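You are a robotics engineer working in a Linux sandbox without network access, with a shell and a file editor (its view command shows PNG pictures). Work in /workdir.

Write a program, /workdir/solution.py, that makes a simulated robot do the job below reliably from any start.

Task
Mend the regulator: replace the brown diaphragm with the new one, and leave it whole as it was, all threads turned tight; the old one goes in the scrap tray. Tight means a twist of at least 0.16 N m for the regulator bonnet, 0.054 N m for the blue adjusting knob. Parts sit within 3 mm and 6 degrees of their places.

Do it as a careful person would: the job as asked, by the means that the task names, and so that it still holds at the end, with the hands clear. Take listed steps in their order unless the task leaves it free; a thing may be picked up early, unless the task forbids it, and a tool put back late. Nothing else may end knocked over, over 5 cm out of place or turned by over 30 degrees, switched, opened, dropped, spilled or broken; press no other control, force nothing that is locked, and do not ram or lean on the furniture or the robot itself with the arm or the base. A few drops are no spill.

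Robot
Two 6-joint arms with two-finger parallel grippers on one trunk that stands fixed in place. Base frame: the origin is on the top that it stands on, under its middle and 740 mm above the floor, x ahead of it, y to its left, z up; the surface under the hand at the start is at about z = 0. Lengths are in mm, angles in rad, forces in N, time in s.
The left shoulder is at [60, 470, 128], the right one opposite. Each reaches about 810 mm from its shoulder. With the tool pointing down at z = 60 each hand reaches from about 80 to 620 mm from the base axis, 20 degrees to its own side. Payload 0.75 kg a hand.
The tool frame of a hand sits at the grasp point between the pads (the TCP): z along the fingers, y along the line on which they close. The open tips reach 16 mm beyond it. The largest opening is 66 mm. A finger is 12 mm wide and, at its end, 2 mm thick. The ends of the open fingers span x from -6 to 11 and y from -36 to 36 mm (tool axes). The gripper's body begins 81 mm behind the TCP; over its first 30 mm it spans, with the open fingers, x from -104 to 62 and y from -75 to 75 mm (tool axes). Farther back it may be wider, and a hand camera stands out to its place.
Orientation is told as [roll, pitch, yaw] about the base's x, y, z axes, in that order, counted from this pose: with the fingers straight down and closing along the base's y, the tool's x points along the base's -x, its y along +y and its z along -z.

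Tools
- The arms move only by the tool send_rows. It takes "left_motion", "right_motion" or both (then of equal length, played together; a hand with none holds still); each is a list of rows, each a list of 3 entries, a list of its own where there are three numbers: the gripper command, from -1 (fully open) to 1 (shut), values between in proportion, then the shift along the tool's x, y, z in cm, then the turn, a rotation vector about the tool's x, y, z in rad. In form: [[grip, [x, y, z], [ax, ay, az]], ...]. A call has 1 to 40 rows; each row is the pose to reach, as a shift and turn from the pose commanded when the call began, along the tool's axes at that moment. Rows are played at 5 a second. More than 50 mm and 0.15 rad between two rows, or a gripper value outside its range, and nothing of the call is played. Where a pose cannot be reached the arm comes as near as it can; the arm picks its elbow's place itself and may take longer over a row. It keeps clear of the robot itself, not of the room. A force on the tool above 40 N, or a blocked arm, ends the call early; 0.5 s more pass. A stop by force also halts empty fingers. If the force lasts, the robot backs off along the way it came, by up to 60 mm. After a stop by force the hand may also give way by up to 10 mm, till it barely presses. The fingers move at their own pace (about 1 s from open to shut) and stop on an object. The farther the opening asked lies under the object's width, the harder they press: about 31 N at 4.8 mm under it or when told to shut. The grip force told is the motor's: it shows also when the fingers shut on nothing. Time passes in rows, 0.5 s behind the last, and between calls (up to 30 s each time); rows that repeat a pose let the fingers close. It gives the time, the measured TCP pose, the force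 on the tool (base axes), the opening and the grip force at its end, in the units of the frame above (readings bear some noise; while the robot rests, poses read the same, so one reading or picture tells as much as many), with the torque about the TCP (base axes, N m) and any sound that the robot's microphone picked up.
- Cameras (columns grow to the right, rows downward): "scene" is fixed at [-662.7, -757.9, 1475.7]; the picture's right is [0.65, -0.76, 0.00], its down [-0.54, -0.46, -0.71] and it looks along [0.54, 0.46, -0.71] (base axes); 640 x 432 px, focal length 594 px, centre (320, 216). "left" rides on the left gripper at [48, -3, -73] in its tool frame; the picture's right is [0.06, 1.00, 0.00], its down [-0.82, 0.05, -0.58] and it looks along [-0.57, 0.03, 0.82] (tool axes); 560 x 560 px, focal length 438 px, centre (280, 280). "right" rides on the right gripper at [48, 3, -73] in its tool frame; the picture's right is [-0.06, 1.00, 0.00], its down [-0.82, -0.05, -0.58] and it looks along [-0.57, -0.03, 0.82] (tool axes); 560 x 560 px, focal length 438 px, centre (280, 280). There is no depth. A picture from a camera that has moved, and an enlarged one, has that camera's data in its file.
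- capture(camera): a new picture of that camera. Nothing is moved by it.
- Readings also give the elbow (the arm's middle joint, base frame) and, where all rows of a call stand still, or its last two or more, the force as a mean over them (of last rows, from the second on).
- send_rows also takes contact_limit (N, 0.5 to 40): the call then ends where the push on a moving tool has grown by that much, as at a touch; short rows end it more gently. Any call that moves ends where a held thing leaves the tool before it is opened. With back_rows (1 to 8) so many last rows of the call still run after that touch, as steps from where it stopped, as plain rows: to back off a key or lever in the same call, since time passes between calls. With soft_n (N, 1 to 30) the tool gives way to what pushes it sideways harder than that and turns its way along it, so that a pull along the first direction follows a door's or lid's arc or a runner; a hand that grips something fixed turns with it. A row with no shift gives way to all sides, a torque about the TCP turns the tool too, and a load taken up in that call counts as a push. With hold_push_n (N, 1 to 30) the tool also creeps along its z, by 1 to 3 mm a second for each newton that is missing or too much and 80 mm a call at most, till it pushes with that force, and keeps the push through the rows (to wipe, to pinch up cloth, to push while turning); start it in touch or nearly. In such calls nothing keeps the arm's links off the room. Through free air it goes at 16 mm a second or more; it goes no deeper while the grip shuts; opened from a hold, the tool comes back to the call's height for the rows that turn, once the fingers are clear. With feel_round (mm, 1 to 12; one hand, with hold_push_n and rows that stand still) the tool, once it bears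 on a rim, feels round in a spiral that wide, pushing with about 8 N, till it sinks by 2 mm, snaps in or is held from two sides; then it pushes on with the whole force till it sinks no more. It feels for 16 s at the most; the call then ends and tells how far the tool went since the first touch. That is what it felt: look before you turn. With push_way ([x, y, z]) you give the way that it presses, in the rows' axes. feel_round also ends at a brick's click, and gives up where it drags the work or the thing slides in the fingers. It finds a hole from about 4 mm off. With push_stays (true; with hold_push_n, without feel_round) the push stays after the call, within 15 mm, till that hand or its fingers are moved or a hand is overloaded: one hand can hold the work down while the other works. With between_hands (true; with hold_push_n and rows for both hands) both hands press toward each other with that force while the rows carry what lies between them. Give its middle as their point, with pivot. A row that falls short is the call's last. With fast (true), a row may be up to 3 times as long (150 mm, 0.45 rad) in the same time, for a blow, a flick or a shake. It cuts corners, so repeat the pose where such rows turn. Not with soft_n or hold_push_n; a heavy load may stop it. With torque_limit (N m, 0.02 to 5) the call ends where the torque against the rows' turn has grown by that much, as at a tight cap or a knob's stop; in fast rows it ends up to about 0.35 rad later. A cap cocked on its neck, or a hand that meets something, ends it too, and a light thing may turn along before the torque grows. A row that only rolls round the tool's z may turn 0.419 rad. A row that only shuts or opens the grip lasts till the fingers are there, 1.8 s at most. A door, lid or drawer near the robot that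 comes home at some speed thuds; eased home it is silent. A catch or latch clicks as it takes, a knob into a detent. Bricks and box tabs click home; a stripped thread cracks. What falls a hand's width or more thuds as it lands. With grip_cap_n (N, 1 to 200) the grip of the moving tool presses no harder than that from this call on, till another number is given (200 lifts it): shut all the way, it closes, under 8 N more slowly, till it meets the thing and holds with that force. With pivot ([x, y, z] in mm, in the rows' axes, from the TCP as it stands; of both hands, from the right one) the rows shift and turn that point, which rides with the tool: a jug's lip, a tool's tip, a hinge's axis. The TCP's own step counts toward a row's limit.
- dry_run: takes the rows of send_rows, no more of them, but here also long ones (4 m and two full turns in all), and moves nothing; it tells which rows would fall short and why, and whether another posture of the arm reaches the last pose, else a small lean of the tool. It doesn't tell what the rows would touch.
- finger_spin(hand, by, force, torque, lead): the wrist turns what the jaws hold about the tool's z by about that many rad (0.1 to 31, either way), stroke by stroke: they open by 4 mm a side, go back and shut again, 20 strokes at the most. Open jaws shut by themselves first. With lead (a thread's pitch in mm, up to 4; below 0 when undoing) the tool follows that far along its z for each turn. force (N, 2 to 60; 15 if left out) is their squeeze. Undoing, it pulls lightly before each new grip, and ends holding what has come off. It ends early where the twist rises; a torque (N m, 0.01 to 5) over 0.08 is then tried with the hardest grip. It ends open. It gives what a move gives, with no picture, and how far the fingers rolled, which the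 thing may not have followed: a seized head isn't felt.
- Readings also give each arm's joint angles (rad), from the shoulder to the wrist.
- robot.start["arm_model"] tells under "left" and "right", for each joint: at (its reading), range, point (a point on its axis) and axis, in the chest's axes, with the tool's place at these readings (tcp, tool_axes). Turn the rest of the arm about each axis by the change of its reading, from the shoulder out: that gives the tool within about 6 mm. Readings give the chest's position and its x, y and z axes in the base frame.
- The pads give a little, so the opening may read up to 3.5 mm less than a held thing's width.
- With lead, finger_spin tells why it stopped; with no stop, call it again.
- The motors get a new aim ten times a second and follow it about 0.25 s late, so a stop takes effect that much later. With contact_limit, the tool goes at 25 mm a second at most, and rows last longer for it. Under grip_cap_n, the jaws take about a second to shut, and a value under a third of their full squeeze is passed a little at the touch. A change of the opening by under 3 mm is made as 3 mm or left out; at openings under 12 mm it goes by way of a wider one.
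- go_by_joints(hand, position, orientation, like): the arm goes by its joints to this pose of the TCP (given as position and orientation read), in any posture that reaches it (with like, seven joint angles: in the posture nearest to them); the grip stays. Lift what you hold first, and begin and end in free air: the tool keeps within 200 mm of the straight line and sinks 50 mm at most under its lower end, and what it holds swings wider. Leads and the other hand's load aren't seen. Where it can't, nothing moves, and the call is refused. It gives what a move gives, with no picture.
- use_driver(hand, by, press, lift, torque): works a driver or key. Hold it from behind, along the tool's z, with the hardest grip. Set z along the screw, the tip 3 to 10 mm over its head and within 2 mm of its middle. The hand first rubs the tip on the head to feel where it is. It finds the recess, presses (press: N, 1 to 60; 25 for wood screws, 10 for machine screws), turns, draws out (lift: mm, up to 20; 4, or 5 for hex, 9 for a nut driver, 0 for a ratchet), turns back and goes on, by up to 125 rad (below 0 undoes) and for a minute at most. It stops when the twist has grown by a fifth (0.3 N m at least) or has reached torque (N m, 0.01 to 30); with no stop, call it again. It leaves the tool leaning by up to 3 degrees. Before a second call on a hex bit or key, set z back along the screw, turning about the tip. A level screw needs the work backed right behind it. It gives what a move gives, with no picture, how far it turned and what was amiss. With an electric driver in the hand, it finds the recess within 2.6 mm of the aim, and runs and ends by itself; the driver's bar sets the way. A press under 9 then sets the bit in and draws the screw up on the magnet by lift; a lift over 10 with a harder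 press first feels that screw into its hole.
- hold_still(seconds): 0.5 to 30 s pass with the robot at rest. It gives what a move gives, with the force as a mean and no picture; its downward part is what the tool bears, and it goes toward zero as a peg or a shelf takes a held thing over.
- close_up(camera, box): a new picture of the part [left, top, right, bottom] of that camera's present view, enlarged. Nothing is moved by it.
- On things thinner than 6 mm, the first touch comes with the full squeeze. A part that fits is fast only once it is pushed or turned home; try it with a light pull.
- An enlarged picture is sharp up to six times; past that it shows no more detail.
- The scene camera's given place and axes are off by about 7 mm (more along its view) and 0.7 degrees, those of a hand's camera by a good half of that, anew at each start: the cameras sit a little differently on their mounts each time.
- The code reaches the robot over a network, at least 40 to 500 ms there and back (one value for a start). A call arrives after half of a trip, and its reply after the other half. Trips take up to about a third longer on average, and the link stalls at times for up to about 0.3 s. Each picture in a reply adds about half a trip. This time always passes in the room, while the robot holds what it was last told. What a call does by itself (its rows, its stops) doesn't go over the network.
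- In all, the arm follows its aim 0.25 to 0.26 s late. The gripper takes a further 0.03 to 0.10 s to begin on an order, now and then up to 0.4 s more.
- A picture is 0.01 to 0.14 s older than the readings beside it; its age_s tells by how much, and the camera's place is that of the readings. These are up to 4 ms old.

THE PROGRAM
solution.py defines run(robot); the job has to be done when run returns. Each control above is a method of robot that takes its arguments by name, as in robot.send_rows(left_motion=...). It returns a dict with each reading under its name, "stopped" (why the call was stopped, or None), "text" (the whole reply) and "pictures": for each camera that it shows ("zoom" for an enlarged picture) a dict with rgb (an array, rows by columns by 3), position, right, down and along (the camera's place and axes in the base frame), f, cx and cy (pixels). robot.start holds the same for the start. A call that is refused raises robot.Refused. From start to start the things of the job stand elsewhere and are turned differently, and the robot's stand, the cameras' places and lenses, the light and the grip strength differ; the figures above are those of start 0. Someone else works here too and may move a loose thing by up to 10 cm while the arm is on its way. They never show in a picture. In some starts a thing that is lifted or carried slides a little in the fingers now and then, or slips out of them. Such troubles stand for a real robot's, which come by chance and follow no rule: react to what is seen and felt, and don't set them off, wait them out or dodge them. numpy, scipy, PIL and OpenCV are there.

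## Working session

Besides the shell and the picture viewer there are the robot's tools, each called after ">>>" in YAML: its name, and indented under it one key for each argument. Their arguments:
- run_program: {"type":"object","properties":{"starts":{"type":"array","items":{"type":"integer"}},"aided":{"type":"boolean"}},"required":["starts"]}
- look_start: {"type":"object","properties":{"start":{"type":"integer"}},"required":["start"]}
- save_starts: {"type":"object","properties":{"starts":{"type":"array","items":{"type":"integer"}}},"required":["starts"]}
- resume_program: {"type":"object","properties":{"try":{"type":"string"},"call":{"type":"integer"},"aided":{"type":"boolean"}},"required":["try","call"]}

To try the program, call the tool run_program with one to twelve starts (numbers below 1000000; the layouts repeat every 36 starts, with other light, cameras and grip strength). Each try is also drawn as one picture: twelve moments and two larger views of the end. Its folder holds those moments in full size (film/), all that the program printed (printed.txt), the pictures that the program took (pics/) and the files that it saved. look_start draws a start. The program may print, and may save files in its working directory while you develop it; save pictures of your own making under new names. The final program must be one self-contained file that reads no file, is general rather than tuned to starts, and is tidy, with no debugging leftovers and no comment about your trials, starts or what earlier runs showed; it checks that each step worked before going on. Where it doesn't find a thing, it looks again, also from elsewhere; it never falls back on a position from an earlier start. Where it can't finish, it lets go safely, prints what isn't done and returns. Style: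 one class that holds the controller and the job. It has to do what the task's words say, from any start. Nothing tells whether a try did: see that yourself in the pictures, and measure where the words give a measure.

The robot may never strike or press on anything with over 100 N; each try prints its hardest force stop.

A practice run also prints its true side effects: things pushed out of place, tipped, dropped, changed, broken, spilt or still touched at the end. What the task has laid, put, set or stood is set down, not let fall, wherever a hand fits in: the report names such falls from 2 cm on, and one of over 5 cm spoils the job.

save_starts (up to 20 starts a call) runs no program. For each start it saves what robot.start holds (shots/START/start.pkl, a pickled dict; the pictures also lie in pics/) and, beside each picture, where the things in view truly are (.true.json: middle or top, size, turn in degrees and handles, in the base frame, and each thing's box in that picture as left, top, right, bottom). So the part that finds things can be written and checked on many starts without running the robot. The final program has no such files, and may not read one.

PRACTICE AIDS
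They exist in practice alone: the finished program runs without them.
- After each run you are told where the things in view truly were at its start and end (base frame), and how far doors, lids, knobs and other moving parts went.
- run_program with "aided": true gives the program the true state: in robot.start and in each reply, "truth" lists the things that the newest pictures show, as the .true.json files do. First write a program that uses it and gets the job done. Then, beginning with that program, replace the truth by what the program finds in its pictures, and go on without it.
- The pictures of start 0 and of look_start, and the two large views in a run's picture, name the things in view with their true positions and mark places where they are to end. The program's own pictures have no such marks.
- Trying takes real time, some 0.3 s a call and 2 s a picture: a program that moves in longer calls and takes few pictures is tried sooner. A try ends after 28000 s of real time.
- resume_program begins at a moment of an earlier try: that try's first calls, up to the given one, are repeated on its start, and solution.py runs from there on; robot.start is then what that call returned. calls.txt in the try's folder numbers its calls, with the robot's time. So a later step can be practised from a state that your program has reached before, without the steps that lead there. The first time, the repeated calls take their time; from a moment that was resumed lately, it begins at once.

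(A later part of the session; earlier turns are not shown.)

```bash
cd /workdir && sed -n 420,830p main.py
```

```text
    @property
    def skew(self):
        """How far the held part leans in the fingers."""
        return tilt(HANGING @ self.in_hand)

    @property
    def hang(self):
        """The lean, with its sign, that a part taken up fallen over has under an upright hand."""
        return np.arctan2(self.in_hand[0, 2], -self.in_hand[2, 2]) * (self.skew > FALLEN)

    def attitudes(self, point, yaw):
        """Tool poses at a point: straight down, then leaning more and more, outward or inward."""
        ways = bearing(point - self.shoulder) - np.array([0, 0.8, 1.6])
        return (leaning(point, yaw, lean, way) @ HANGING for lean in LEANS for way in ways)

    def stance(self, point, yaw):
        """The most upright pose in which the tool reaches a point, or None."""
        tools = self.attitudes(np.array(point, float), yaw)
        return next((tool for tool in tools if self.posture(tool) is not None), None)

    def admits(self, commands):
        """Whether the robot finds the way through these joint angles free of its own body."""
        verdict = self.robot.dry_run(left_motion=self.rows(self.steps(commands)))
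        return 'fall short' not in verdict['text']

    def route(self, goal, shares):
        """Points on the way to a goal: a straight line, bowed out where it nears the shoulder."""
        start, end = self.tool[:3, 3], goal[:3, 3]
        spokes = (np.linspace(start, end, 30) - self.shoulder) * [1, 1, 0]
        radii = norm(spokes, axis=1)
        lack = max(0.0, min(NEAREST, radii[0], radii[-1]) - radii.min())
        bow = lack * unit(unit(spokes[0]) + unit(spokes[-1]))
        return start + np.outer(shares, end - start) + np.outer(4 * shares * (1 - shares), bow)

    # ------------------------------------------------------------ motion

    def note(self, reply):
        self.reply = reply
        self.joints = self.solve(read_pose(reply), np.take(reply['left_joint angles'], JOINTS))

    def anchor(self):
        """Command the very pose that the arm reads, so that its commanded pose is known."""
        position, orientation, joints = (
            self.reply['left_' + name] for name in ('position', 'orientation', 'joint angles'))
        self.aim = read_pose(self.reply)
        with suppress(self.robot.Refused):
            self.note(self.robot.go_by_joints(hand='left', position=position,
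                                              orientation=orientation, like=joints))

    def steps(self, commands):
        """The shifts and turns that lead from the commanded pose to these joint angles."""
        steps = np.array([difference(inv(self.aim) @ self.chain(command)[0], np.eye(4))
                          for command in commands])
        for before, rotation in zip(steps[:, 3:], steps[1:, 3:]):
            if norm(rotation - before) > np.pi:
                rotation *= 1 - 2 * np.pi / norm(rotation)
        return steps

    def rows(self, steps):
        return [[self.grip, (step[:3] / 10).tolist(), step[3:].tolist()] for step in steps]

    def play(self, steps, **options):
        """Send steps to the arm; True if all were played."""
        try:
            self.note(self.robot.send_rows(left_motion=self.rows(steps), **options))
        except self.robot.Refused:
            self.anchor()
            return False
        text = self.reply['text']
        if not self.reply['stopped'] and 'as far as' not in text:
            self.aim = self.aim @ pose(steps[-1][:3], turn(steps[-1][3:]))
            return True
        self.bumps += 'passed its limit' in text
        if 'now the measured one' in text:
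            self.aim = read_pose(self.reply)
        else:
            self.anchor()
        return False

    def follow(self, path, moving, learning):
        """Lead the joints along a path, each command ahead by the lag that its joint will have."""
        way = np.sign(np.diff(path, axis=0, prepend=[self.joints])) * moving
        wrists = np.array([apply(self.chain(joints)[0], WRIST) for joints in path])
        load = np.outer(norm((wrists - self.shoulder)[:, :2], axis=1) - 300, np.eye(6)[1])
        lead = self.sag + DROOP[0] * load + way * (self.drag + DROOP[1] * load)
        commands = np.clip(path + lead, *self.limits)
        for batch in np.array_split(commands, len(commands) // 24 + 1):
            if len(batch) > 8 and not self.admits(batch) or not self.play(self.steps(batch)):
                return False
        short = learning * np.clip(path[-1] - self.joints, -0.007, 0.007)
        self.sag = np.clip(self.sag + 0.7 * short, -0.018, 0.018)
        self.drag = np.clip(self.drag + 0.3 * short * way[-1], 0.4 * FRICTION, 1.8 * FRICTION)
        return True

    def move(self, goal, pace=25.0):
        """Take the tool along the route to a goal, easing in and out."""
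        start = self.joints + self.offsets
        end = None if goal is None else self.posture(goal)
        if end is None:
            return False
        change = end - start
        swing = abs(change[[0, 3, 5]]).sum() + abs(change[1] + change[2] + change[4])
        count = int(1.6 * max(norm((goal - self.tool)[:3, 3]) / pace, swing / 0.1)) + 2
        shares = (1 - np.cos(np.linspace(0, np.pi, count + 1)[1:])) / 2
        path = [self.solve(pose(position, self.chain(joints)[0][:3, :3]), joints) - self.offsets
                for position, joints in zip(self.route(goal, shares),
                                            start + np.outer(shares, change))]
        return self.follow(np.array(path), np.ptp([self.joints, *path], axis=0) > 0.001, 0.6)

    def nudge(self, joints, moving, learning=0.0, pace=0.012):
        count = int(abs(joints - self.joints).max() / pace) + 1
        return self.follow(np.linspace(self.joints, joints, count + 1)[1:], moving, learning)

    def relax(self):
        """Command the arm to where it stands, so that it no longer presses."""
        self.nudge(self.joints, False)

    def settle(self, goal, across, along, point=PADS, tries=10):
        """Bring a point of the tool to where the goal has it, within these tolerances.

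        Every joint that moves adds some scatter, so each step uses as few as will do.
        """
        def worst(error):
            return max(norm(error[:2]), abs(error[2]), norm(error[3:5]), abs(error[5]))

        weights = 1 / np.array([across, across, along, 0.03, 0.03, 0.08])
        stuck, distances = np.zeros(6), [0.0]
        for remaining in range(tries, -1, -1):
            tool, jacobian = self.chain(self.joints + self.offsets)
            jacobian[:3] += np.cross(jacobian[3:].T, tool[:3, :3] @ point).T
            jacobian *= weights[:, None]
            error = difference(goal @ pose(point), tool @ pose(point)) * weights
            if worst(error) < 1:
                return True
            distances.append(norm(error[:3] / weights[:3]))
            borne = self.reply['left_wrist_force'][2] > 15
            if borne or not remaining or distances[-1] > 25 or min(distances[-3:]) > 3:
                return False
            options = []
            for chosen in list(itertools.product((False, True), repeat=6))[1:]:
                chosen, change = np.array(chosen), np.zeros(6)
                change[chosen] = np.linalg.lstsq(jacobian[:, chosen], error, rcond=None)[0]
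                left = jacobian @ change - error
                scatter = (jacobian ** 2).sum(0) @ (SCATTER ** 2 * chosen + (0.05 * change) ** 2)
                if worst(left) < 0.85:
                    options.append((2 * left @ left + scatter + 0.05 * chosen.sum(), change))
            change, before = min(options, key=lambda option: option[0])[1], self.joints
            boost = np.where(stuck * change > 0, 0.6 * stuck * SCATTER, 0)
            if not self.nudge(before + change + boost, change != 0, 0.3):
                return False
            idle = (self.joints - before) * np.sign(change) < 0.4 * abs(change)
            stuck = idle * (np.sign(change) + stuck * (stuck * change > 0))

    def swing(self, rise, joints, point):
        """The turn of the shoulder alone that lifts a point of the tool by this much."""
        tool, jacobian = self.chain(joints)
        lever = jacobian[:3, 1] + np.cross(jacobian[3:, 1], tool[:3, :3] @ point)
        return np.eye(6)[1] * rise / lever[2]

    def creep(self, height, point):
        """Lower a point of the tool by the shoulder alone; False if something bears it up."""
        start, stalls = self.joints, 0
        for _ in range(10):
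            before = apply(self.tool, point)[2]
            if before < height + 0.4:
                return True
            depth = min(3.0, before - height + 0.3)
            change = self.swing(-depth - 1.5 * stalls, self.joints + self.offsets, point)
            target = np.where(change, self.joints + change, start)
            moved = self.nudge(target, change != 0, pace=0.005)
            stalls = stalls + 1 if before - apply(self.tool, point)[2] < 0.25 * depth else 0
            if not moved or stalls > 2:
                break
        return False

    def roll(self, angle, pace=0.4, advance=0.0, **options):
        """Roll the tool about its axis, clockwise from above, and advance along it."""
        shares = np.linspace(0, 1, int(np.ceil(abs(angle) / pace)) + 1)[1:]
        return self.play(np.outer(shares, [0, 0, advance, 0, 0, angle]), **options)

    def open(self, width):
        self.grip = max(-1.0, 1 - width / 33)
        self.held = self.in_hand = None
        self.play(np.zeros((1, 6)))

    def shut(self, squeeze):
        self.grip = 1.0
        self.play(np.zeros((2, 6)), grip_cap_n=squeeze)

    def gripping(self, width):
        return abs(self.reply['left_finger_gap'] - width) < 4

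    def clear_right_hand(self):
        """Send the right hand to its own side if it stands over the left hand's table."""
        for _ in range(3):
            tool = read_pose(self.reply, 'right')
            if tool[1, 3] < -350:
                return
            aside = [min(tool[0, 3], 280), -self.shoulder[1], max(tool[2, 3], SAFE_HEIGHT - 20)]
            path = apply(inv(tool), np.linspace(tool[:3, 3], aside, 25)[1:])
            rows = [[-1, (point / 10).tolist(), [0, 0, 0]] for point in path]
            self.note(self.robot.send_rows(right_motion=rows))

    # ------------------------------------------------------------ keeping clear

    def obstacles(self, ignore=()):
        """The known things on the table as upright cylinders (x, y, radius, top)."""
        found = [(*apply(self.regulator, [x, y, 0])[:2], *size) for x, y, *size in BULK]
        if self.leaflet is not None:
            found += [(*apply(self.leaflet, [x, y, 0])[:2], *size) for x, y, *size in LEAFLET]
        names = set(self.places) - {part.name for part in (*ignore, self.held) if part}
        for part in (NEW, OLD, SPRING, BUTTON, BONNET, TRAY):
            if part.name in names:
                x, y, z = self.places[part.name][:3, 3]
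                found.append((x, y, part.radius, z + part.height))
        return np.array(found)

    @staticmethod
    def hull(gap):
        """Points on the outside of the hand, in the tool frame."""
        finger = FINGER_HULL + [0, gap / 2, 0]
        return np.r_[HULL, finger, finger * [1, -1, 1]]

    def limbs(self, tool):
        """Points along the middle of the forearm and the wrist."""
        wrist = apply(tool, WRIST)
        span = wrist - self.shoulder
        bend = np.sqrt(max(0, REACH ** 2 - span @ span)) * unit(np.cross(np.cross(span, UP), span))
        elbow = self.shoulder + (span + bend) / 2
        return np.r_[np.linspace(elbow, wrist, 8), apply(tool, [0.65 * WRIST])]

    def crowding(self, tool, gap, things):
        """A cost for the hand coming here: near known things or the robot, or over clutter."""
        points = apply(tool, np.r_[self.hull(gap), self.hull(gap) - 30 * UP])
        body = points[:len(HULL)]
        room = min(clearance(points, np.r_[things, MAST, [(*self.shoulder[:2], 90, 400)]]),
                   clearance(self.limbs(tool), things) - LIMB_RADIUS, body[:, 2].min() - 10)
        over = self.mapped(self.clutter, body) * np.where(body[:, 2] < 60, 3, 0.5)
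        return max(0, 4.5 - room / 5) ** 3 + over.sum()

    def travel(self, goal):
        """Go up, across and down to a goal, no higher than it takes to clear what is between."""
        end = self.posture(goal)
        if end is None:
            return False
        here, hull = self.tool, self.hull(self.reply['left_finger_gap'])
        if self.held:
            foot = arc(self.held.radius, -self.held.sink * UP, 0, np.pi, 8, None)[0]
            hull = np.r_[hull, apply(self.in_hand, foot)]
        things = self.obstacles()
        height = 0.0
        for position, joints in zip(self.route(goal, np.linspace(0, 1, 30)),
                                    np.linspace(self.joints + self.offsets, end, 30)):
            points = apply(pose(position * [1, 1, 0], self.chain(joints)[0][:3, :3]), hull)
            floor = np.where(beside(points, things) < 20, things[:, 3], 15).max(1)
            height = max(height, (floor + 10 + 30 * self.bumps - points[:, 2]).max())
        pace = 18.0 if self.held else 28.0
        for corner in (here, goal):
            if corner[2, 3] < height - 3:
                over = raised(corner, height - corner[2, 3])
                if self.posture(over) is None:
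                    over = self.stance(over[:3, 3], bearing(-corner[:3, 0]))
                if not self.move(over, pace):
                    return False
        return self.move(goal, 14.0 if goal[2, 3] < height - 3 else pace)

    # ------------------------------------------------------------ pictures

    def look(self):
        picture = self.robot.capture(camera='left')['pictures']['left']
        joints = self.solve(camera_pose(picture) @ inv(self.read_mount), self.joints)
        centre = np.array([picture['cx'], picture['cy']]) - 0.5
        self.view = self.develop(dict(rgb=picture['rgb'], focal=picture['f'], centre=centre,
                                      joints=joints, gap=self.reply['left_finger_gap']))
        return self.view

    def develop(self, shot):
        """The view in a shot: its camera pose and colour planes, blank where the fingers are."""
        view = Record(**shot, shot=shot)
        view.tool = self.chain(view.joints + self.offsets)[0]
        view.camera = view.tool @ self.mount
        image = view.rgb.astype(np.float32) / self.gain
        red, green, blue = np.moveaxis(image, 2, 0) / (cv2.blur(image.mean(2), (41, 41)) + 30)
        warmth, rust = red - blue, 3 * red - 4.65 * green + 1.65 * blue
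        view.planes = dict(
            any=0.7 * np.dstack([red, green, blue]), white=blue, dark=-0.6 * (red + green),
            black=-0.6 * (red + green) - 1.5 * warmth, blue=-warmth, green=2 * green - red - blue,
            brown=rust, pale=-rust, brass=2 * np.minimum(warmth, 0.3) + 0.3 * red,
            yellow=(green - blue) / (red + green + blue + 0.1),
            light=image[..., 1] / np.median(image[:150, :, 1]))
        fingers = np.zeros(red.shape, np.uint8)
        for side in (-1, 1):
            edge = self.project(view, apply(view.tool, finger_corners(view.gap, side)))
            edge[[0, 4]] = edge[[1, 3]] + 3000 * unit(edge[[0, 4]] - edge[[1, 3]])
            cv2.fillPoly(fingers, [np.int32(edge)], 1)
        view.free = 1 - cv2.dilate(fingers, np.ones((9, 9), np.uint8))
        scale = view.focal / view.camera[2, 3]
        view.grain = grain(view.planes['any'], 0.45 * scale) * view.free[..., None]
        return view

    @staticmethod
    def project(view, points):
        local = apply(inv(view.camera), points)
        return local[..., :2] / local[..., 2:] * view.focal + view.centre

    @staticmethod
    def flatten(view, image, corner, cell, size):
        """An image resampled on a level grid that begins at a corner; zero outside the picture."""
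        lens = np.c_[view.focal * np.eye(3, 2), [*view.centre, 1]]
        grid = np.array([[cell, 0, corner[0]], [0, cell, corner[1]], [0, 0, corner[2]], [0, 0, 1]])
        return cv2.warpPerspective(image, lens @ inv(view.camera)[:3] @ grid, size,
                                   flags=cv2.INTER_LINEAR | cv2.WARP_INVERSE_MAP)

    def scan(self, view, outline, centre, half):
        """How well (0 to 1) an outline matches at best on the level of a centre, and where.

        Edges of known colour are judged by their step; where there are none, the edges'
        directions have to do.
        """
        eye = view.camera[:3, 3] - centre
        edges = outline(eye)
        signed = edges[2] != 'any'
        points, tangents, planes, _ = (column[signed | ~signed.any()][::2] for column in edges)
        corner, cell = centre - [half, half, 0], np.clip(norm(eye) / 300, 0.5, 1.5)
        flat = partial(self.flatten, view, cell=cell, size=(int(2 * half / cell) + 1,) * 2)
        score = 0
        for point, tangent, plane in zip(points, tangents, planes):
            if plane == 'any':
                x, y = unit(np.subtract(*self.project(view, centre + [point, point + tangent])))
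                score += flat(view.grain, corner + point) @ np.float32([y * y - x * x, -2 * x * y])
            else:
                inward = 2.2 * unit(np.cross(eye - point, tangent))
                inner, outer = (flat(view.planes[plane], corner + point + side * inward)
                                for side in (1, -1))
                score += np.clip((inner - outer) / 0.2, -0.5, 1) * flat(view.free, corner + point)
        row, column = np.unravel_index(score.argmax(), score.shape)
        return score.max() / len(points), corner + cell * np.array([column, row, 0])

    def candidates(self, view, outline, centre, reach):
        """Scores and likely places of an outline within reach of a centre, the best first."""
        tiles = np.arange(-round(reach / 100 - 0.01), round(reach / 100 - 0.01) + 1) * 100.0
        found = []
        for x, y in itertools.product(tiles, tiles):
            local = apply(inv(view.camera), centre + [x, y, 0])
            if norm(local[:2]) < local[2] + 60 and local[2] > 60:
                found.append(self.scan(view, outline, centre + [x, y, 0], min(reach, 50)))
        return sorted((hit for hit in found if hit[0] > 0.3), key=lambda hit: -hit[0])

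    def edges(self, view, frame, outline, reach):
        """Seek each edge point across its edge: whether found, where, and the edge's normal."""
        points, tangents, planes, _ = outline
        pixels = self.project(view, apply(frame, points))
        along = unit(self.project(view, apply(frame, points + 0.1 * tangents)) - pixels)
        normals = np.c_[-along[:, 1], along[:, 0]]
        offsets = np.arange(-reach - 1, reach + 1.01, 0.5)
        slopes = np.zeros((len(points), len(offsets) - 4))
        for plane in set(planes):
            own = planes == plane
            across = pixels[own, None] + normals[own, None] * offsets[:, None]
            lines = (np.float32(across + slide * along[own, None]) for slide in (-1, 0, 1))
            profile = sum(cv2.remap(view.planes[plane], line, None, cv2.INTER_LINEAR,
                                    borderMode=cv2.BORDER_REPLICATE) for line in lines) / 3
            steps = profile[:, :-4] - profile[:, 4:]
            slopes[own] = norm(steps, axis=2) if plane == 'any' else steps
        best = np.clip(slopes.argmax(1), 1, slopes.shape[1] - 2)
        before, peak, after = (slopes[np.arange(len(best)), best + step] for step in (-1, 0, 1))
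        fraction = np.clip((before - after) / (2 * (before - 2 * peak + after) - 1e-9), -1, 1)
        found = (peak > 0.06) & (peak >= before) & (peak >= after)
        return found, pixels + normals * (offsets[best + 2] + fraction / 2)[:, None], normals

    def fit(self, view, shape, guess, spread, reaches, pivot=np.eye(4), masked=True):
        """Refine a pose until the outline lies on the picture's edges.

        spread tells how far the guess may be off, along and about its own axes through the
        pivot. The result holds the pose and the number and share of points that met an edge.
        """
        frame, prior = guess, 1 / np.square(spread)
        for reach in reaches:
            eye = apply(inv(frame), view.camera[:3, 3])
            outline, scale = shape(eye), view.focal / norm(eye)
            pixels = self.project(view, apply(frame, outline[0]))
            seen = ((pixels > 3) & (pixels < np.array(view.free.shape[::-1]) - 4)).all(1)
            if masked:
                seen[seen] = view.free[tuple(pixels[seen].astype(int).T[::-1])]
            if seen.sum() < 15:
                return Record(pose=guess, hits=0, share=0.0)
            outline = [column[seen] for column in outline]
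            points, slack = outline[0], outline[3] * scale
            found, targets, normals = self.edges(
                view, frame, outline, max(2, round(reach * scale + slack.max())))
            for _ in range(4):
                relative = inv(view.camera) @ frame
                local = apply(relative, points)
                misses = ((self.project(view, apply(frame, points)) - targets) * normals).sum(1)
                slopes = np.c_[normals, -(normals * local[:, :2]).sum(1) / local[:, 2]]
                slopes = slopes * view.focal / local[:, 2:] @ relative[:3, :3]
                jacobian = np.c_[slopes, np.cross(points - pivot[:3, 3], slopes)]
                weights = found / (max(0.4, reach * scale / 6) ** 2 + slack ** 2 + misses ** 2) / 4
                strayed = difference(inv(guess @ pivot) @ frame @ pivot, np.eye(4))
                step = -np.linalg.solve(jacobian.T @ (jacobian * weights[:, None]) + np.diag(prior),
                                        jacobian.T @ (weights * misses) + prior * strayed)
                frame = frame @ pivot @ pose(step[:3], turn(step[3:])) @ inv(pivot)
        good = found & (abs(misses) < max(1.0, 0.4 * scale) + 1.5 * slack)
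        return Record(pose=frame, hits=good.sum(), share=good.mean())

    def chart(self, view):
        """Add this view's votes to the table's map: above 0 is bare, below 0 is cluttered."""
        shade = cv2.GaussianBlur(view.planes['dark'], (0, 0), 1.2)
        slope = np.hypot(cv2.Sobel(shade, -1, 1, 0), cv2.Sobel(shade, -1, 0, 1)) / 8
        busy = (slope > 0.035) | (abs(view.planes['blue']) > 0.25) | (view.planes['green'] > 0.2)
```

```bash
cd /workdir && sed -n 830,1230p main.py
```

```text
        busy = (slope > 0.035) | (abs(view.planes['blue']) > 0.25) | (view.planes['green'] > 0.2)
        marks = np.where(cv2.dilate(np.uint8(busy), np.ones((5, 5), np.uint8)), -1, 1)
        marks = np.float32(marks * cv2.erode(view.free, np.ones((15, 15), np.uint8)))
        flat = self.flatten(view, marks, MAP_CORNER, MAP_CELL, MAP_SIZE)
        local = apply(inv(view.camera), self.cells())
        update = (abs(flat) > 0.9) & (local[..., 2] > 0.8 * norm(local, axis=2) - 20)
        update &= norm(local, axis=2) < 1.5 * view.camera[2, 3]
        self.table[update] += np.where(flat[update] > 0, 1, -1.6)
        self.clutter = maximum_filter(self.table < 0, 15)

    @staticmethod
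    def cells():
        columns, rows = np.meshgrid(*map(np.arange, MAP_SIZE))
        return MAP_CORNER + MAP_CELL * np.stack([columns, rows, 0 * rows], 2)

    @staticmethod
    def mapped(chart, points):
        """A map's values at these points."""
        cells = (points[..., :2] - MAP_CORNER[:2]) / MAP_CELL
        return map_coordinates(chart, np.moveaxis(cells, -1, 0)[::-1], order=0)

    def bare(self, place):
        """Whether a place lies on table that was bare when it was mapped."""
        return place[2, 3] < 30 and self.mapped(self.table, place[None, :3, 3])[0] > 0

    def find_leaflet(self):
        """The leaflet's foot, if any: a long straight edge of clutter behind the regulator."""
        grid = np.moveaxis(np.mgrid[50:400:2.0, -500:501:10.0, 0:1], 0, -1)[:, :, 0]
        longest = 18
        for yaw in np.arange(-0.7, 0.7, 0.015):
            points = apply(self.regulator @ upright([0, 0, 0], yaw), grid)
            marks = np.sign(self.mapped(self.table, points))
            edge = 1.0 * ((marks[:-4] > 0) & (marks[4:] < 0)) - (marks[4:] > 0)
            length = cv2.filter2D(edge, -1, np.ones((1, 43)), borderType=cv2.BORDER_CONSTANT)
            if length.max() > longest:
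                longest = length.max()
                foot = points[4:].reshape(-1, 3)[length.argmax()]
                self.leaflet = upright(foot, bearing(self.regulator[:3, 0]) + yaw)

    def vantage(self, target, distance, yaw):
        """A tool pose from which the camera sees a target, clear of the fingers."""
        for tool in self.attitudes(target, yaw):
            tool[:3, 3] -= tool[:3, :3] @ (self.mount[:3, 3] + distance * GAZE)
            tool[2, 3] = max(tool[2, 3], 0.7 * distance)
            if self.posture(tool) is not None:
                return tool
        return None

    def survey(self, near=None):
        """Views from the survey stations, beginning with those closest to a place."""
        stations = STATIONS if near is None else sorted(STATIONS, key=lambda station: norm(
            apply(upright([*station[:2], 0], station[2]), [90, 0, 0])[:2] - near[:2, 3]))
        for x, y, yaw in stations:
            self.ascend(SAFE_HEIGHT - 40)
            if self.move(self.stance([x, y, SAFE_HEIGHT], yaw)):
                yield self.look()

    def ascend(self, height):
        tool = self.tool
        if tool[2, 3] < height:
            self.move(self.stance([*tool[:2, 3], height], bearing(-tool[:3, 0])))

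    @staticmethod
    def underfoot(view, height=0.0):
        """The point at this height that the camera's gaze falls on."""
        gaze = view.tool[:3, :3] @ GAZE
        return view.camera[:3, 3] + gaze * (height - view.camera[2, 3]) / gaze[2]

    # ------------------------------------------------------------ the regulator

    def spot_regulator(self, view):
        """The regulator's pose in a view, known by its gauges, knob and plate, or None."""
        guesses = [] if self.regulator is None else [self.regulator]
        centre, reach = self.underfoot(view, GAUGES[0, 2]), 120 if guesses else 220
        faces = [place for _, place in self.candidates(view, gauge_outline, centre, reach)[:5]]
        knobs = [place for _, place in self.candidates(view, knob_outline, centre, reach)[:2]]
        for knob, face, gauge in itertools.product(knobs, faces, GAUGES):
            if abs(norm(face - knob) - norm(gauge[:2])) < 14:
                guesses.append(upright(face, bearing(face - knob) - bearing(gauge)) @ pose(-gauge))
        for first, second in itertools.permutations(faces, 2):
            if abs(norm(second - first) - norm(GAUGES[1] - GAUGES[0])) < 10:
                between = upright((first + second) / 2, bearing(second - first) - np.pi / 2)
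                guesses.append(between @ pose(-GAUGES.mean(0)))
        fits = [self.fit(view, regulator_outline, guess, [15, 15, 15, 0.06, 0.06, 0.06],
                         [7, 5, 3, 2, 1]) for guess in guesses]
        fits = [fit for fit in fits if fit.share > 0.72 and fit.hits > 60]
        return max(fits, key=lambda fit: fit.hits).pose if fits else None

    def find_regulator(self):
        for view in itertools.chain(self.survey(), self.survey()):
            middle = np.median(view.rgb[:180].reshape(-1, 3), axis=0)
            self.gain = np.float32(middle / middle.mean())
            found = self.spot_regulator(self.develop(view.shot))
            if found is not None:
                self.regulator = upright([*found[:2, 3], 0], bearing(found[:3, 0]))
                return
        raise RuntimeError('the regulator was not found')

    def calibrate(self):
        """Learn the joints' offsets and the camera's mount from views round the regulator."""
        shots, sights = [], []
        rolls = (0.6, 1.5, 2.3, 1.1, 0.0, -0.8, -1.6, -2.4, -1.9, -1.1, -0.4, 0.4)
        leans = itertools.cycle(((0, 0), (0.2, 0), (0, 0.2), (-0.2, 0), (0, -0.2)))
        for roll, lean in zip(rolls * 2, leans):
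            target = apply(self.regulator, [25, 0, 40])
            rotation = turn([*lean, 0]) @ turn((roll + bearing(target - self.shoulder)) * UP) @ DOWN
            tool = pose(target - rotation @ (self.mount[:3, 3] + 290 * GAZE), rotation)
            if not self.move(raised(tool, max(0.0, 220 - tool[2, 3]))):
                continue
            view = self.look()
            shots.append(view.shot)
            found = self.spot_regulator(view)
            if found is not None:
                sights.append((view.joints, inv(view.camera) @ found))
                self.adjust(sights, None)
            if len(sights) == len(rolls):
                break
        if len(sights) < 6:
            raise RuntimeError('the regulator could not be seen well enough')
        self.adjust(sights, self.find_fingertips(shots))
        for shot in shots:
            self.chart(self.develop(shot))

    def find_fingertips(self, shots):
        """The point between the fingertips in the camera's frame, from the shots' mean picture."""
        view = self.develop({**shots[0], 'rgb': np.mean([shot['rgb'] for shot in shots], 0)})
        fit = self.fit(view, partial(finger_outline, gap=view.gap), view.tool @ pose(TIPS),
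                       [5, 5, 5, 0.005, 0.005, 0.005], [9, 6, 3, 1.5, 0.7, 0.4], masked=False)
        return apply(inv(view.camera), fit.pose[:3, 3]) if fit.share > 0.7 else None

    def adjust(self, sights, fingertips):
        """Fit offsets, mount and the regulator's place to all sightings."""
        def unpack(x):
            mount = pose(self.read_mount[:3, 3] + x[6:9], turn(x[9:12]) @ self.read_mount[:3, :3])
            return x[:6], mount, upright(x[12:15], x[15])

        def misses(x):
            offsets, mount, regulator = unpack(x)
            terms = [difference(self.chain(joints + offsets)[0] @ mount @ seen, regulator)
                     / [0.5, 0.5, 0.5, 0.003, 0.003, 0.003] for joints, seen in sights]
            if fingertips is not None:
                terms.append((apply(mount, fingertips) - TIPS) / 0.3)
            expected = np.repeat([0.012, 0.05, 4, 0.006], 3)
            return np.r_[np.concatenate(terms), x[:12] / expected, x[14]]

        best = np.r_[self.offsets, difference(self.mount, self.read_mount),
                     self.regulator[:3, 3], bearing(self.regulator[:3, 0])]
        scale = np.r_[np.repeat([0.01, 0.01, 1, 0.01, 1], 3), 0.01]
        for loss in ('soft_l1', 'cauchy'):
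            best = least_squares(misses, best, x_scale=scale, loss=loss, f_scale=2, max_nfev=20).x
        self.offsets, self.mount, self.regulator = unpack(best)

    def site(self, view):
        """The regulator's pose as this close view shows it, free of the arm's own small errors."""
        fit = self.fit(view, regulator_outline, self.regulator, [1.5, 1.5, 1, 0.002, 0.002, 0.006],
                       [3, 1.5, 0.8, 0.6])
        return fit.pose if fit.hits > 20 and fit.share > 0.6 else self.regulator

    def mounted(self, place):
        return apart(place, self.regulator) < 20 and place[2, 3] > 40

    def perched(self, place):
        """Whether a place is somewhere up on the regulator."""
        return apart(place, self.regulator) < 90 and place[2, 3] > 30

    def seated(self, part, place):
        """Whether a pose, taken from the last view, is the part's own in the regulator."""
        place = inv(self.site(self.view)) @ place
        level = -2.5 < place[2, 3] - part.seat < part.proud and tilt(place) < 0.06
        return level and norm(place[:2, 3]) < 2

    def binned(self, place):
        tray = self.places.get(TRAY.name)
        return tray is not None and apart(place, tray) < 40 and place[2, 3] < 20

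    # ------------------------------------------------------------ finding parts

    def detect(self, view, part, near, reach):
        """A part's pose in a view, within reach of a place, or None."""
        if part is TRAY:
            return self.detect_tray(view, near[:3, 3], reach)
        if self.mounted(near):
            seat = raised(self.site(view), part.seat)
            fit = self.fit(view, part.core, seat, [1, 1, 1, 0.05, 0.05, 0.001], CLOSING_IN[1:])
            if fit.share > 0.55 and fit.hits > 35:
                level = upright([*fit.pose[:2, 3], seat[2, 3]])
                return level if self.seated(part, fit.pose) else fit.pose
        best, best_score = None, 0.0
        for guess in self.guesses(view, part, near, reach):
            inside = self.mounted(guess) and tilt(guess) < FALLEN
            shape = part.core if inside else self.unhidden(part.outline, guess)
            fit = self.fit(view, shape, guess, [4, 4, 2.5, 0.08, 0.08, 0.001], CLOSING_IN,
                           pose(part.height / 2 * UP))
            score = fit.share - oddity(part, fit.pose)
            likely = guess is near or self.bare(guess)
            matched = fit.share > (0.45 if likely else 0.55) and fit.hits > 35
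            if matched and score > best_score and not self.mistaken(view, part, fit.pose):
                best, best_score = fit.pose, score
                if fit.share - 3 * oddity(part, best) > 0.7:
                    break
        return best

    def guesses(self, view, part, near, reach):
        """Poses that a part may have: as last known, else on the table or the regulator nearby."""
        if reach < 100:
            yield near
        floors, rests = [(near[:3, 3] * [1, 1, 0], reach)], [np.eye(4)]
        if self.mounted(near):
            floors.insert(0, (apply(self.regulator, part.seat * UP), 40))
        if self.grasped is not None:
            outward = bearing(near[:3, 3] - self.shoulder)
            rests += [leaning(foot_height(part, lean) * UP, 0, lean, outward + way)
                      for lean, ways in part.rests for way in ways]
            if apart(near, self.regulator) < reach + 50:
                floors += [(apply(self.regulator, [20, y, PIPES]), 45) for y in (-40, 40)]
        for floor, span in floors:
            found = []
            for rest in rests:
                outline = partial(turned, part.outline, rest[:3, :3])
                for score, place in self.candidates(view, outline, floor + rest[:3, 3], span):
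                    guess = pose(place, rest[:3, :3])
                    if self.bare(guess) or tilt(guess) < FALLEN or span < 200:
                        found.append((score + 0.2 * self.bare(guess), guess))
            yield from (guess for _, guess in sorted(found, key=lambda hit: -hit[0])[:16])

    def unhidden(self, outline, place):
        """The outline of a thing at a place, less what the regulator hides of it."""
        body = np.c_[apply(inv(place) @ self.regulator, BODY[:, :3]), BODY[:, 3]]
        return outline if self.perched(place) else lambda eye: clear_of(outline(eye), eye, body)

    def mistaken(self, view, part, place):
        """Whether a loose thing's colour, or what is known to be there, shows it to be another."""
        if self.mounted(place) and tilt(place) < FALLEN:
            return place[2, 3] < part.seat - 15
        room = beside(apply(place, part.height / 2 * UP), self.obstacles((part, TRAY))).min()
        if room < -5 and not self.perched(place):
            return True
        side = 'colour' if apply(inv(place), view.camera[:3, 3])[2] > 0 else 'under'
        radius, height, plane, low, high = getattr(part, side, part.colour)
        ring = self.project(view, apply(place, arc(radius, height * UP, 0, np.pi, 24, None)[0]))
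        colour = np.median(map_coordinates(view.planes[plane], ring.T[::-1], order=1))
        return not low < colour < high

    def detect_tray(self, view, centre, reach):
        """The middle of a tray-sized patch of yellow near a centre, or None."""
        corner = np.array([centre[0] - reach - 60, centre[1] - reach - 60, TRAY.height / 2])
        flat = self.flatten(view, self.yellow(view), corner, 2.0, (int(reach + 60),) * 2)
        disc = np.float32(np.hypot(*np.mgrid[-30:31, -30:31]) < 30)
        score = cv2.filter2D(flat, -1, disc / disc.sum(), borderType=cv2.BORDER_CONSTANT)
        if score.max() < 0.35:
            return None
        row, column = np.unravel_index(score.argmax(), score.shape)
        return pose([corner[0] + 2 * column, corner[1] + 2 * row, 0])

    def yellow(self, view):
        """A view's pixels: 1 if yellow, -1 if not, 0 behind the fingers or the held part."""
        marks = np.float32(np.where(view.planes['yellow'] > 0.15, 1, -1) * view.free)
        if self.held:
            rims = [arc(self.held.radius + 2, z * UP, 0, np.pi, 16, None)[0]
                    for z in (0, min(self.held.height, 40))]
            pixels = self.project(view, apply(view.tool @ self.in_hand, np.concatenate(rims)))
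            cv2.fillConvexPoly(marks, cv2.convexHull(np.int32(pixels)), 0)
        return marks

    def search(self, part, shots=()):
        """Survey the table for a part; a second view from aside tells it from a picture of it."""
        last = self.places.pop(part.name, None)
        for view in itertools.chain(map(self.develop, shots), self.survey(last)):
            found = self.detect(view, part, pose(self.underfoot(view)), 220)
            if found is None:
                continue
            for yaw in bearing(found[:3, 3] - self.shoulder) + np.array([0.6, -0.6, 1.8, -1.8]):
                tool = self.vantage(found[:3, 3], 400, yaw)
                if tool is not None and apart(tool, view.tool) > 50 and self.move(tool):
                    again = self.detect(self.look(), part, found, 40)
                    if again is not None and apart(again, found) < (35 if part is TRAY else 8):
                        self.places[part.name] = again
                        return
        raise RuntimeError(f'the {part.name} was not found')

    def relocate(self, part):
        """Look for a part that is not where it was: first round that place, then everywhere."""
        last = self.places[part.name]
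        for distance in (400,) if part.radius > 25 else (230, 400):
            self.ascend(0.65 * distance)
            spot = last[:3, 3] * [1, 1, 0]
            tool = self.vantage(spot, distance, bearing(spot - self.shoulder))
            if tool is None or (distance < 400 and self.crowding(tool, 66, self.obstacles()) > 20):
                continue
            found = self.detect(self.look(), part, last, 130) if self.travel(tool) else None
            if found is not None:
                self.places[part.name] = found
                return
        self.search(part)

    def bare_spots(self, part):
        """The best bare places on the table within easy reach, each with a cost."""
        cells = self.cells()[::5, ::5].reshape(-1, 3)
        bare = distance_transform_edt(self.table > 0)[::5, ::5].ravel() * MAP_CELL
        things = self.obstacles()
        room = beside(cells, things)
        route = np.linspace(self.regulator[:3, 3], cells, 6)
        passage = beside(route, things[things[:, 3] > 160]).min((0, 2), initial=np.inf)
        wanted = np.where(things[:, 3] > 80, 105, 50 + part.height / 2)
        reach = (cells - self.shoulder)[:, :2]
        left, right = (reach @ [np.sin(end), np.cos(end)] * np.sign(end) for end in WAIST_RANGE)
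        lacks = [(10, part.radius + 25 - bare), (1.5, 85 - bare), (4, (wanted - room).max(1)),
                 (20, part.radius + 20 - room.min(1)), (20, 12 - left), (20, 30 - right),
                 (10, abs(norm(reach, axis=1) - 375) - 180), (10, 110 - passage)]
        cost = sum(weight * np.maximum(0, lack) for weight, lack in lacks)
        cost += 0.25 * norm(cells - self.regulator[:3, 3], axis=1)
        for _ in range(12):
            best = cost.argmin()
            yield cost[best] / 5, pose(cells[best])
            cost[norm(cells - cells[best], axis=1) < 35] = np.inf

    # ------------------------------------------------------------ handling parts

    def approaches(self, point, leans):
        """Yaws and leans with which the hand can come to a free place, each with a cost."""
        return [(bearing(point - self.shoulder) + roll, lean, 2 * abs(roll))
                for roll in np.arange(-2.7, 2.8, 0.3) for lean in leans]

    def rate(self, part, place, tool, skew):
        """A cost for a tool pose: by the skew it leaves, the room, the view and past failures."""
        things = self.obstacles((part, TRAY) if self.binned(place) else (part,))
        cost = self.crowding(tool, part.opening, things)
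        cost += 60 * skew * (1 + min(skew, 1)) + 15 * (skew > UPRIGHT)
        cost += 25 * sum(norm(difference(tool, tried) / [30, 30, 30, 0.3, 0.3, 0.7]) < 1
                         for tried in self.blocked)
        eye = apply(inv(place) @ tool, self.mount[:3, 3])
        cost += 20 * (tilt(place) > FALLEN and abs(unit(eye)[2]) < 0.45)
        seen = self.unhidden(part.outline, place)(eye)
        return cost + 20 * (1 - len(seen[0]) / len(part.outline(eye)[0]))

    def grasps(self, part, place):
        """Tool poses to take a part at a place, each with a cost.

        A fallen part is taken across its axis, by a hand that leans its way if it is to be righted.
        """
        point, axis = apply(place, part.pinch * UP), place[:3, 2]
        fallen = tilt(place) > FALLEN
        options = self.approaches(point, LEANS)
        if fallen:
            options += [(bearing(side * axis), lean, 0.0)
                        for side in (1, -1) for lean in np.r_[LEANS, -LEANS[1:]]]
        elif self.mounted(place):
            options = [(bearing(self.regulator[:3, 0]) + roll, 0.0, abs(roll))
                       for roll in (0, -0.8, 0.8)]
        for yaw, lean, cost in options:
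            rise = 2 if fallen else 8 * np.sin(lean)
            tool = leaning(point + rise * UP, yaw, lean, yaw) @ HANGING @ pose(-PADS)
            _, across, along = np.clip(-axis @ tool[:3, :3], -1, 1)
            skew = abs(lean)
            if fallen and part.name != OLD.name:
                skew = np.arccos(abs(along) if part is SPRING else along)
            yield cost + 300 * fallen * abs(across) + self.rate(part, place, tool, skew), tool

    def placings(self, part, spot, leans):
        """Tool poses to put the held part on a spot, each with a cost; the first lean is best.

        A part that will still lie there is laid so that the hand can lean the other way over it.
        """
        point = spot[:3, 3]
        for yaw, lean, cost in self.approaches(point, leans):
            tool = leaning(point + foot_height(part, lean) * UP, yaw, lean, yaw) @ inv(self.in_hand)
            if abs(lean) > FALLEN and not self.binned(spot):
                again = leaning(point + 25 * UP, yaw, np.copysign(0.55, lean), yaw) @ HANGING
                cost += 0.5 * self.crowding(again, part.opening, self.obstacles())
                cost += 15 * abs(np.cos(yaw - bearing(point - self.shoulder)))
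            yield cost + self.rate(part, spot, tool, abs(lean - leans[0])), tool

    def choose(self, part, options):
        """The cheapest of these tool poses that the arm reaches, and can come to and leave."""
        options = sorted(options, key=lambda option: option[0])
        for spare, (_, tool) in itertools.product((SPARE, 0.3 * SPARE), options):
            ends = [tool, tool @ pose(-(part.height - part.pinch + 30) * UP)]
            if self.held:
                ends.append(raised(tool, TRAY.height + 15))
            if any(self.posture(end, MARGIN + spare) is None for end in ends):
                continue
            if self.admits(np.linspace(self.joints, self.posture(tool) - self.offsets, 7)[1:]):
                return tool
        raise RuntimeError(f'the place for the {part.name} is out of reach')

    def pick(self, part):
        """Take hold of a part, looking at it anew on the way down; False if that fails."""
        self.open(part.opening)
        place = self.places[part.name]
        grasp = self.choose(part, self.grasps(part, place))
        above = part.height - part.pinch + 24
        if not self.travel(grasp @ pose(-above * UP)):
            self.blocked.append(grasp)
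            return False
        for back in (above, 0, 0):
            found = self.detect(self.look(), part, place, 40)
            if found is None or (back == 0 and apart(found, place) > 8):
                self.blocked.append(grasp)
                self.move(self.tool @ pose(-(above - back) * UP), 12)
                self.relocate(part)
                return False
```

```bash
cd /workdir && sed -n 1230,1600p main.py
```

```text
                return False
            shift = apply(found, part.pinch * UP) - apply(place, part.pinch * UP)
            swung = norm(found[:3, 2] - place[:3, 2]) > 0.25
            place = self.places[part.name] = found
            grasp = pose(shift) @ grasp
            if swung or norm(shift) > 15:
                return False
            if back:
                self.settle(grasp @ pose(-back * UP), 2.0, 3.0)
                self.move(raised(grasp, 2), 8)
            elif self.settle(grasp, 1.1, 1.4, tries=0):
                break
            if not self.settle(grasp, 0.9, 1.2) and not self.settle(grasp, 2.0, 2.0, tries=0):
                break
        failures = sum(apart(grasp, tried) < 10 for tried in self.blocked)
        if self.settle(grasp, min(2.0 + failures, 4.5), min(2.0 + failures, 3.0), tries=0):
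            self.shut(part.squeeze)
            if self.take(part, place):
                return self.lift(place[2, 3] + (18 if self.mounted(place) else 12))
        self.blocked.append(grasp)
        self.move(grasp @ pose(-above * UP), 8)
        return False

    def take(self, part, place):
        """Begin to carry the part that the jaws have shut on; False if they have missed it."""
        if not self.gripping(part.width):
            self.open(part.opening)
            return False
        view = self.look()
        place = inv(view.tool) @ place
        if part is SPRING and place[2, 2] > 0:
            place = place @ pose(part.height * UP, DOWN)
        axis = DOWN @ place[:3, 2]
        guess = pose(place[:3, 3] * [1, 0, 1], DOWN @ turn([0, np.arctan2(axis[0], axis[2]), 0]))
        fit = self.fit(view, part.outline, view.tool @ guess, [1.5, 0.7, 0.7, 0.015, 0.02, 0.001],
                       CLOSING_IN, pose(part.pinch * UP))
        self.held = part
        self.in_hand = self.grasped = inv(view.tool) @ fit.pose if fit.share > 0.5 else guess
        return True

    def inspect(self):
        """See whether the held part has slid or swung in the fingers; False if it is lost."""
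        part = self.held
        self.places[part.name] = self.tool @ self.in_hand
        if not self.gripping(part.width):
            self.open(part.opening)
            return False
        view = self.look()
        guesses = [(-0.02, self.grasped, CLOSING_IN[2:])]
        for lean, slide in itertools.product(0.17 * np.arange(-4, 5),
                                             range(-8, part.height - part.pinch, 4)):
            guess = pose(PADS, turn([0, lean, 0])) @ pose(slide * UP - PADS) @ self.grasped
            guesses.append((0.2 * abs(lean) + 0.003 * abs(slide), guess, CLOSING_IN))
        best, best_score = None, 0.42
        for doubt, guess, reaches in sorted(guesses, key=lambda option: option[0]):
            if best_score > 0.85 - 2 * doubt and best is not None:
                break
            fit = self.fit(view, part.outline, view.tool @ guess, [0.5, 0.7, 3, 0.015, 0.12, 0.001],
                           reaches, pose(apply(inv(guess), PADS)))
            if fit.share - doubt > best_score and fit.hits > 25:
                best, best_score = fit.pose, fit.share - doubt
        if best is None:
            self.feel_down()
            return False
        self.in_hand, self.places[part.name] = inv(view.tool) @ best, best
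        return True

    def feel_down(self):
        """Lower the held part by feel till it stands on something, and let go."""
        down = inv(self.aim)[:3, :3] @ -UP * (self.tool @ self.in_hand)[2, 3]
        self.play(np.outer(np.linspace(0, 1, 31)[1:], [*down, 0, 0, 0]), contact_limit=15)
        self.release(self.held)

    def lift(self, height):
        """Raise the held part till its foot is at this height; it is let go if it sticks."""
        rise = max(0.0, height - (self.tool @ self.in_hand)[2, 3])
        goal = raised(self.tool, rise)
        if self.posture(goal) is None:
            goal = self.tool @ pose(-rise * UP)
        self.move(goal, 8)
        if self.held and self.gripping(self.held.width) and self.tool[2, 3] < goal[2, 3] - 8:
            self.release(self.held)
        return self.held is not None

    def release(self, part):
        """Let go and draw the hand straight back; the part's pose as then seen, or None."""
        place = self.tool @ self.in_hand
        self.relax()
        self.open(part.opening)
        self.move(self.tool @ pose(-(part.height - part.pinch + 26) * UP), 8)
        found = self.detect(self.look(), part, place, 40)
        self.places[part.name] = place if found is None else found
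        return found

    def carry(self, place, height):
        """Carry the held part to a height above a place; False if it does not get there."""
        tool = place @ inv(self.in_hand)
        if self.travel(raised(tool, height + self.held.sink)):
            return self.inspect()
        self.blocked.append(tool)
        return False

    def set_down(self, part, place):
        """Lower the held part onto a place and let go; its pose as then seen, or None."""
        if not self.move(raised(place, 4) @ inv(self.in_hand), 8) or not self.inspect():
            return None
        self.creep(place[2, 3] - 0.5, self.in_hand[:3, 3])
        return self.release(part)

    def over_tray(self, spot):
        """Whether all that the last view shows round a spot is the tray's yellow."""
        corner = spot[:3, 3] - [34, 34, 0]
        flat = self.flatten(self.view, self.yellow(self.view), corner, 2.0, (35, 35))
        return (flat > 0.5).sum() > max(40, 12 * (flat < -0.5).sum())

    def park(self, part):
        """Set the held part on a bare spot, as upright as can be; True if it then stands."""
        leans = [0.0, *(self.hang - np.sign(self.hang) * LEANS[LEANS < abs(self.hang)][::-2])]
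        options = [(cost + more, tool) for cost, spot in self.bare_spots(part)
                   for more, tool in self.placings(part, spot, leans)]
        place = self.choose(part, options) @ self.in_hand
        found = self.set_down(part, place) if self.carry(place, 22) else None
        if self.held:
            self.table[norm(self.cells() - place[:3, 3], axis=2) < 10] = 0
        return found is not None and tilt(found) < 0.15

    def discard(self, part):
        """Lay the held part in the scrap tray."""
        spot = raised(self.places[TRAY.name], TRAY.floor)
        place = self.choose(part, self.placings(part, spot, self.hang + LEANS)) @ self.in_hand
        if not self.carry(place, TRAY.height + 10):
            return False
        if not self.over_tray(spot):
            self.relocate(TRAY)
            return False
        found = self.set_down(part, place)
        return found is not None and apart(found, spot) < 25

    def align(self, gate, across):
        """Bring the held part just over a gate, by sight of both; True if it was there.

        It will pass the gate on a swing of the shoulder, so the goal lies on that swing.
        """
        site, foot = self.site(self.view), self.in_hand[:3, 3]
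        joints = self.posture(raised(site, gate) @ inv(self.in_hand))
        if joints is None:
            raise RuntimeError('the regulator is out of reach')
        goal = self.chain(joints + self.swing(3, joints, foot))[0]
        if self.settle(goal, 1.3 * across, 1.6, foot, tries=0):
            return True
        if self.tool[2, 3] > goal[2, 3] + 7:
            self.move(raised(goal, 3), 6)
        self.settle(goal, across, max(1.3, 2 * across), foot)
        return False

    def install(self, part):
        """Lower the held part into its place in the regulator and see that it is seated."""
        clear = part.gates[0] + 12
        if self.skew < UPRIGHT and part is not BY_RIM.get(part.name):
            if not self.carry(self.regulator, clear):
                return False
            for _ in range(7 + 3 * len(part.gates)):
                if self.skew > UPRIGHT:
                    break
                site = self.site(self.view)
                place = inv(site) @ self.places[part.name]
                if place[2, 3] < part.drop + 1.5 and tilt(place) < 0.1:
                    found = self.release(part)
                    return found is not None and self.seated(part, found)
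                gate = next((gate for gate in part.gates if gate < place[2, 3] + 2), part.gates[-1])
                if self.align(gate, part.play):
                    depth = part.drop if gate == part.gates[-1] else gate - 4
                    self.creep(site[2, 3] + depth, self.in_hand[:3, 3])
                if not self.inspect():
                    return False
            self.lift(clear)
        if self.inspect():
            self.park(part)
        return False

    def bring(self, part, deliver):
        """Pick a part up and deliver it, starting over whenever a check fails."""
        for _ in range(24):
            place = self.places[part.name]
            if part is OLD and not self.held and self.binned(place) and tilt(place) > FALLEN:
                return  # it has tumbled into the tray, where the open jaws have no room
            if self.bumps > 2:
                raise RuntimeError('the hand keeps running into something')
            if (self.held or self.fetch(part)) and self.inspect() and deliver(self.held):
                return
        raise RuntimeError(f'the {part.name} could not be put in its place')

    def fetch(self, part):
        """Take a part in the way that suits how it lies; False if that fails."""
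        place = self.places[part.name]
        if part is BONNET and self.mounted(place):
            return self.unscrew_bonnet()
        return self.pick(BY_RIM.get(part.name, part) if tilt(place) > FALLEN else part)

    # ------------------------------------------------------------ threads

    def grip_thread(self, thread, wrist):
        """Shut the jaws on the knob or the bonnet, on its axis and with the wrist at this angle."""
        self.open(BONNET.opening)
        self.roll(self.joints[5] - wrist)
        yaw = bearing(-self.tool[:3, 0])
        goal = upright(apply(self.regulator, thread.pinch * UP), yaw) @ HANGING @ pose(-PADS)
        if abs(goal[2, 3] - self.tool[2, 3]) > 8:
            self.move(goal, 10)
        self.settle(goal, 0.8, 1.5)
        self.shut(200)
        if not self.gripping(BONNET.width + 1):
            raise RuntimeError(f'the {thread.name} could not be gripped')

    def knob_height(self):
        """Rise off the knob and measure the height of its top."""
        self.open(BONNET.opening)
        self.ascend(180)
        for height, yaw in ((180, 0.0), (195, 0.7), (195, -0.7), (220, 0.0)):
            self.move(raised(self.regulator, height) @ upright([0, 0, 0], yaw) @ HANGING)
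            view = self.look()
            site = self.site(view)
            fit = self.fit(view, knob_outline, raised(site, 53), [0.3, 0.3, 5, 0.002, 0.002, 0.001],
                           [5, 3, 1.5, 0.8])
            if fit.share > 0.5:
                return (inv(site) @ fit.pose)[2, 3] + BONNET.height
        raise RuntimeError('the knob is not to be seen on the regulator')

    def unscrew(self, thread, angle):
        strokes = int(np.ceil(angle / 4.4))
        for _ in range(strokes):
            self.grip_thread(thread, 1.7 - angle / strokes)
            self.roll(-angle / strokes, 0.25, -angle / strokes * PITCH / (2 * np.pi))

    def unscrew_bonnet(self):
        """Turn the bonnet off its thread and lift it over the spring."""
        angle = 2 * np.pi * (BONNET.seat - self.places[BONNET.name][2, 3]) / PITCH + 4.4
        for _ in range(5):
            self.unscrew(BONNET_THREAD, max(angle, 2.0))
            before = self.tool
            for pull in (7, 13):
                self.move(raised(before, pull) @ upright([0, 0, 0], -0.15), 2)
                rise = self.tool[2, 3] - before[2, 3]
                if rise < 1.5:
                    break
            if rise > 6:
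                self.places[BONNET.name] = raised(self.regulator, BONNET.seat + rise)
                taken = self.take(BONNET, self.places[BONNET.name])
                return taken and self.lift(BUTTON.seat + BUTTON.height + 8)
            self.move(before, 2)
            angle = 4.0
        raise RuntimeError('the bonnet did not come off')

    def tighten(self, thread):
        """Turn in strokes till the twist rises, then in small steps; True once it is enough."""
        for _ in range(int(thread.turns * 2 * np.pi / 3.8) + 5):
            self.grip_thread(thread, 2.2)
            if self.roll(3.8, 0.1, 3.8 * PITCH / (2 * np.pi), torque_limit=thread.brake):
                continue
            for _ in range(12):
                before = self.twist()
                self.roll(0.035)
                tight = (before + self.twist()) / 2 >= thread.least
                if tight and self.twist() >= thread.twist:
                    break
            if tight:
                self.relax()
                return True
        return False

    def twist(self):
        return self.reply['left_ft_torque'][2]

    # ------------------------------------------------------------ the job

    def prepare(self):
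        """Find everything, and stand a new diaphragm closer that takes a leaning hand."""
        self.anchor()
        self.clear_right_hand()
        self.find_regulator()
        self.calibrate()
        shots = []
        for view in self.survey():
            self.chart(view)
            shots.append(view.shot)
        self.find_leaflet()
        self.search(TRAY, shots)
        self.search(NEW, shots)
        grasp = self.choose(NEW, self.grasps(NEW, self.places[NEW.name]))
        for part in (OLD, SPRING, BUTTON, BONNET):
            self.places[part.name] = raised(self.regulator, CLOSED if part is BONNET else part.seat)
        roomy = self.crowding(grasp, NEW.opening, self.obstacles([NEW])) < 20
        if tilt(HANGING @ grasp) > UPRIGHT and roomy:
            self.bring(NEW, self.park)

    def back_off_knob(self):
        self.travel(raised(self.regulator, 185) @ HANGING)
        self.closed_height = self.knob_height()
        missing = KNOB_THREAD.turns
        for _ in range(3):
            self.unscrew(KNOB_THREAD, 2 * np.pi * missing)
            self.open_height = self.knob_height()
            missing = KNOB_THREAD.turns - (self.open_height - self.closed_height) / PITCH
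            if missing < 0.8:
                return
        raise RuntimeError('the knob did not turn')

    def close_bonnet(self):
        """Screw the bonnet on; where it comes tight too high, it is taken off and set on anew."""
        for _ in range(3):
            self.bring(BONNET, self.install)
            tight = self.tighten(BONNET_THREAD)
            rise = self.knob_height() - self.open_height
            if tight and rise < 1.2:
                return
            self.places[BONNET.name] = raised(self.regulator, CLOSED + max(0.0, rise))
        raise RuntimeError('the bonnet did not come tight')

    def close_knob(self):
        for _ in range(2):
            if self.tighten(KNOB_THREAD) and abs(self.knob_height() - self.closed_height) < 1.2:
                return
        raise RuntimeError('the knob did not come tight at its former height')

    def withdraw(self):
        """Put down whatever is still held and take the hand clear."""
        for _ in range(3):
            with suppress(RuntimeError):
                if self.held and self.inspect():
                    self.park(self.held)
        if self.held:
            self.feel_down()
        self.open(66)
        self.ascend(SAFE_HEIGHT - 40)

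    def run(self):
        steps = [('find the regulator, the new diaphragm and the tray', self.prepare),
                 ('back off the knob', self.back_off_knob),
                 ('take off the bonnet', partial(self.bring, BONNET, self.park)),
                 ('take off the spring button', partial(self.bring, BUTTON, self.park)),
                 ('take out the spring', partial(self.bring, SPRING, self.park)),
                 ('scrap the brown diaphragm', partial(self.bring, OLD, self.discard)),
                 ('fit the new diaphragm', partial(self.bring, NEW, self.install)),
                 ('put back the spring', partial(self.bring, SPRING, self.install)),
                 ('put back the spring button', partial(self.bring, BUTTON, self.install)),
                 ('put back and tighten the bonnet', self.close_bonnet),
                 ('tighten the knob', self.close_knob)]
        try:
            while steps:
                steps[0][1]()
                steps.pop(0)
            print('The regulator is mended.')
        except (RuntimeError, self.robot.Refused) as trouble:
            print(f'Stopped: {trouble}. Not done: ' + '; '.join(name for name, _ in steps) + '.')
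        with suppress(self.robot.Refused):
            self.withdraw()


def run(robot):
    RegulatorRepair(robot).run()
```

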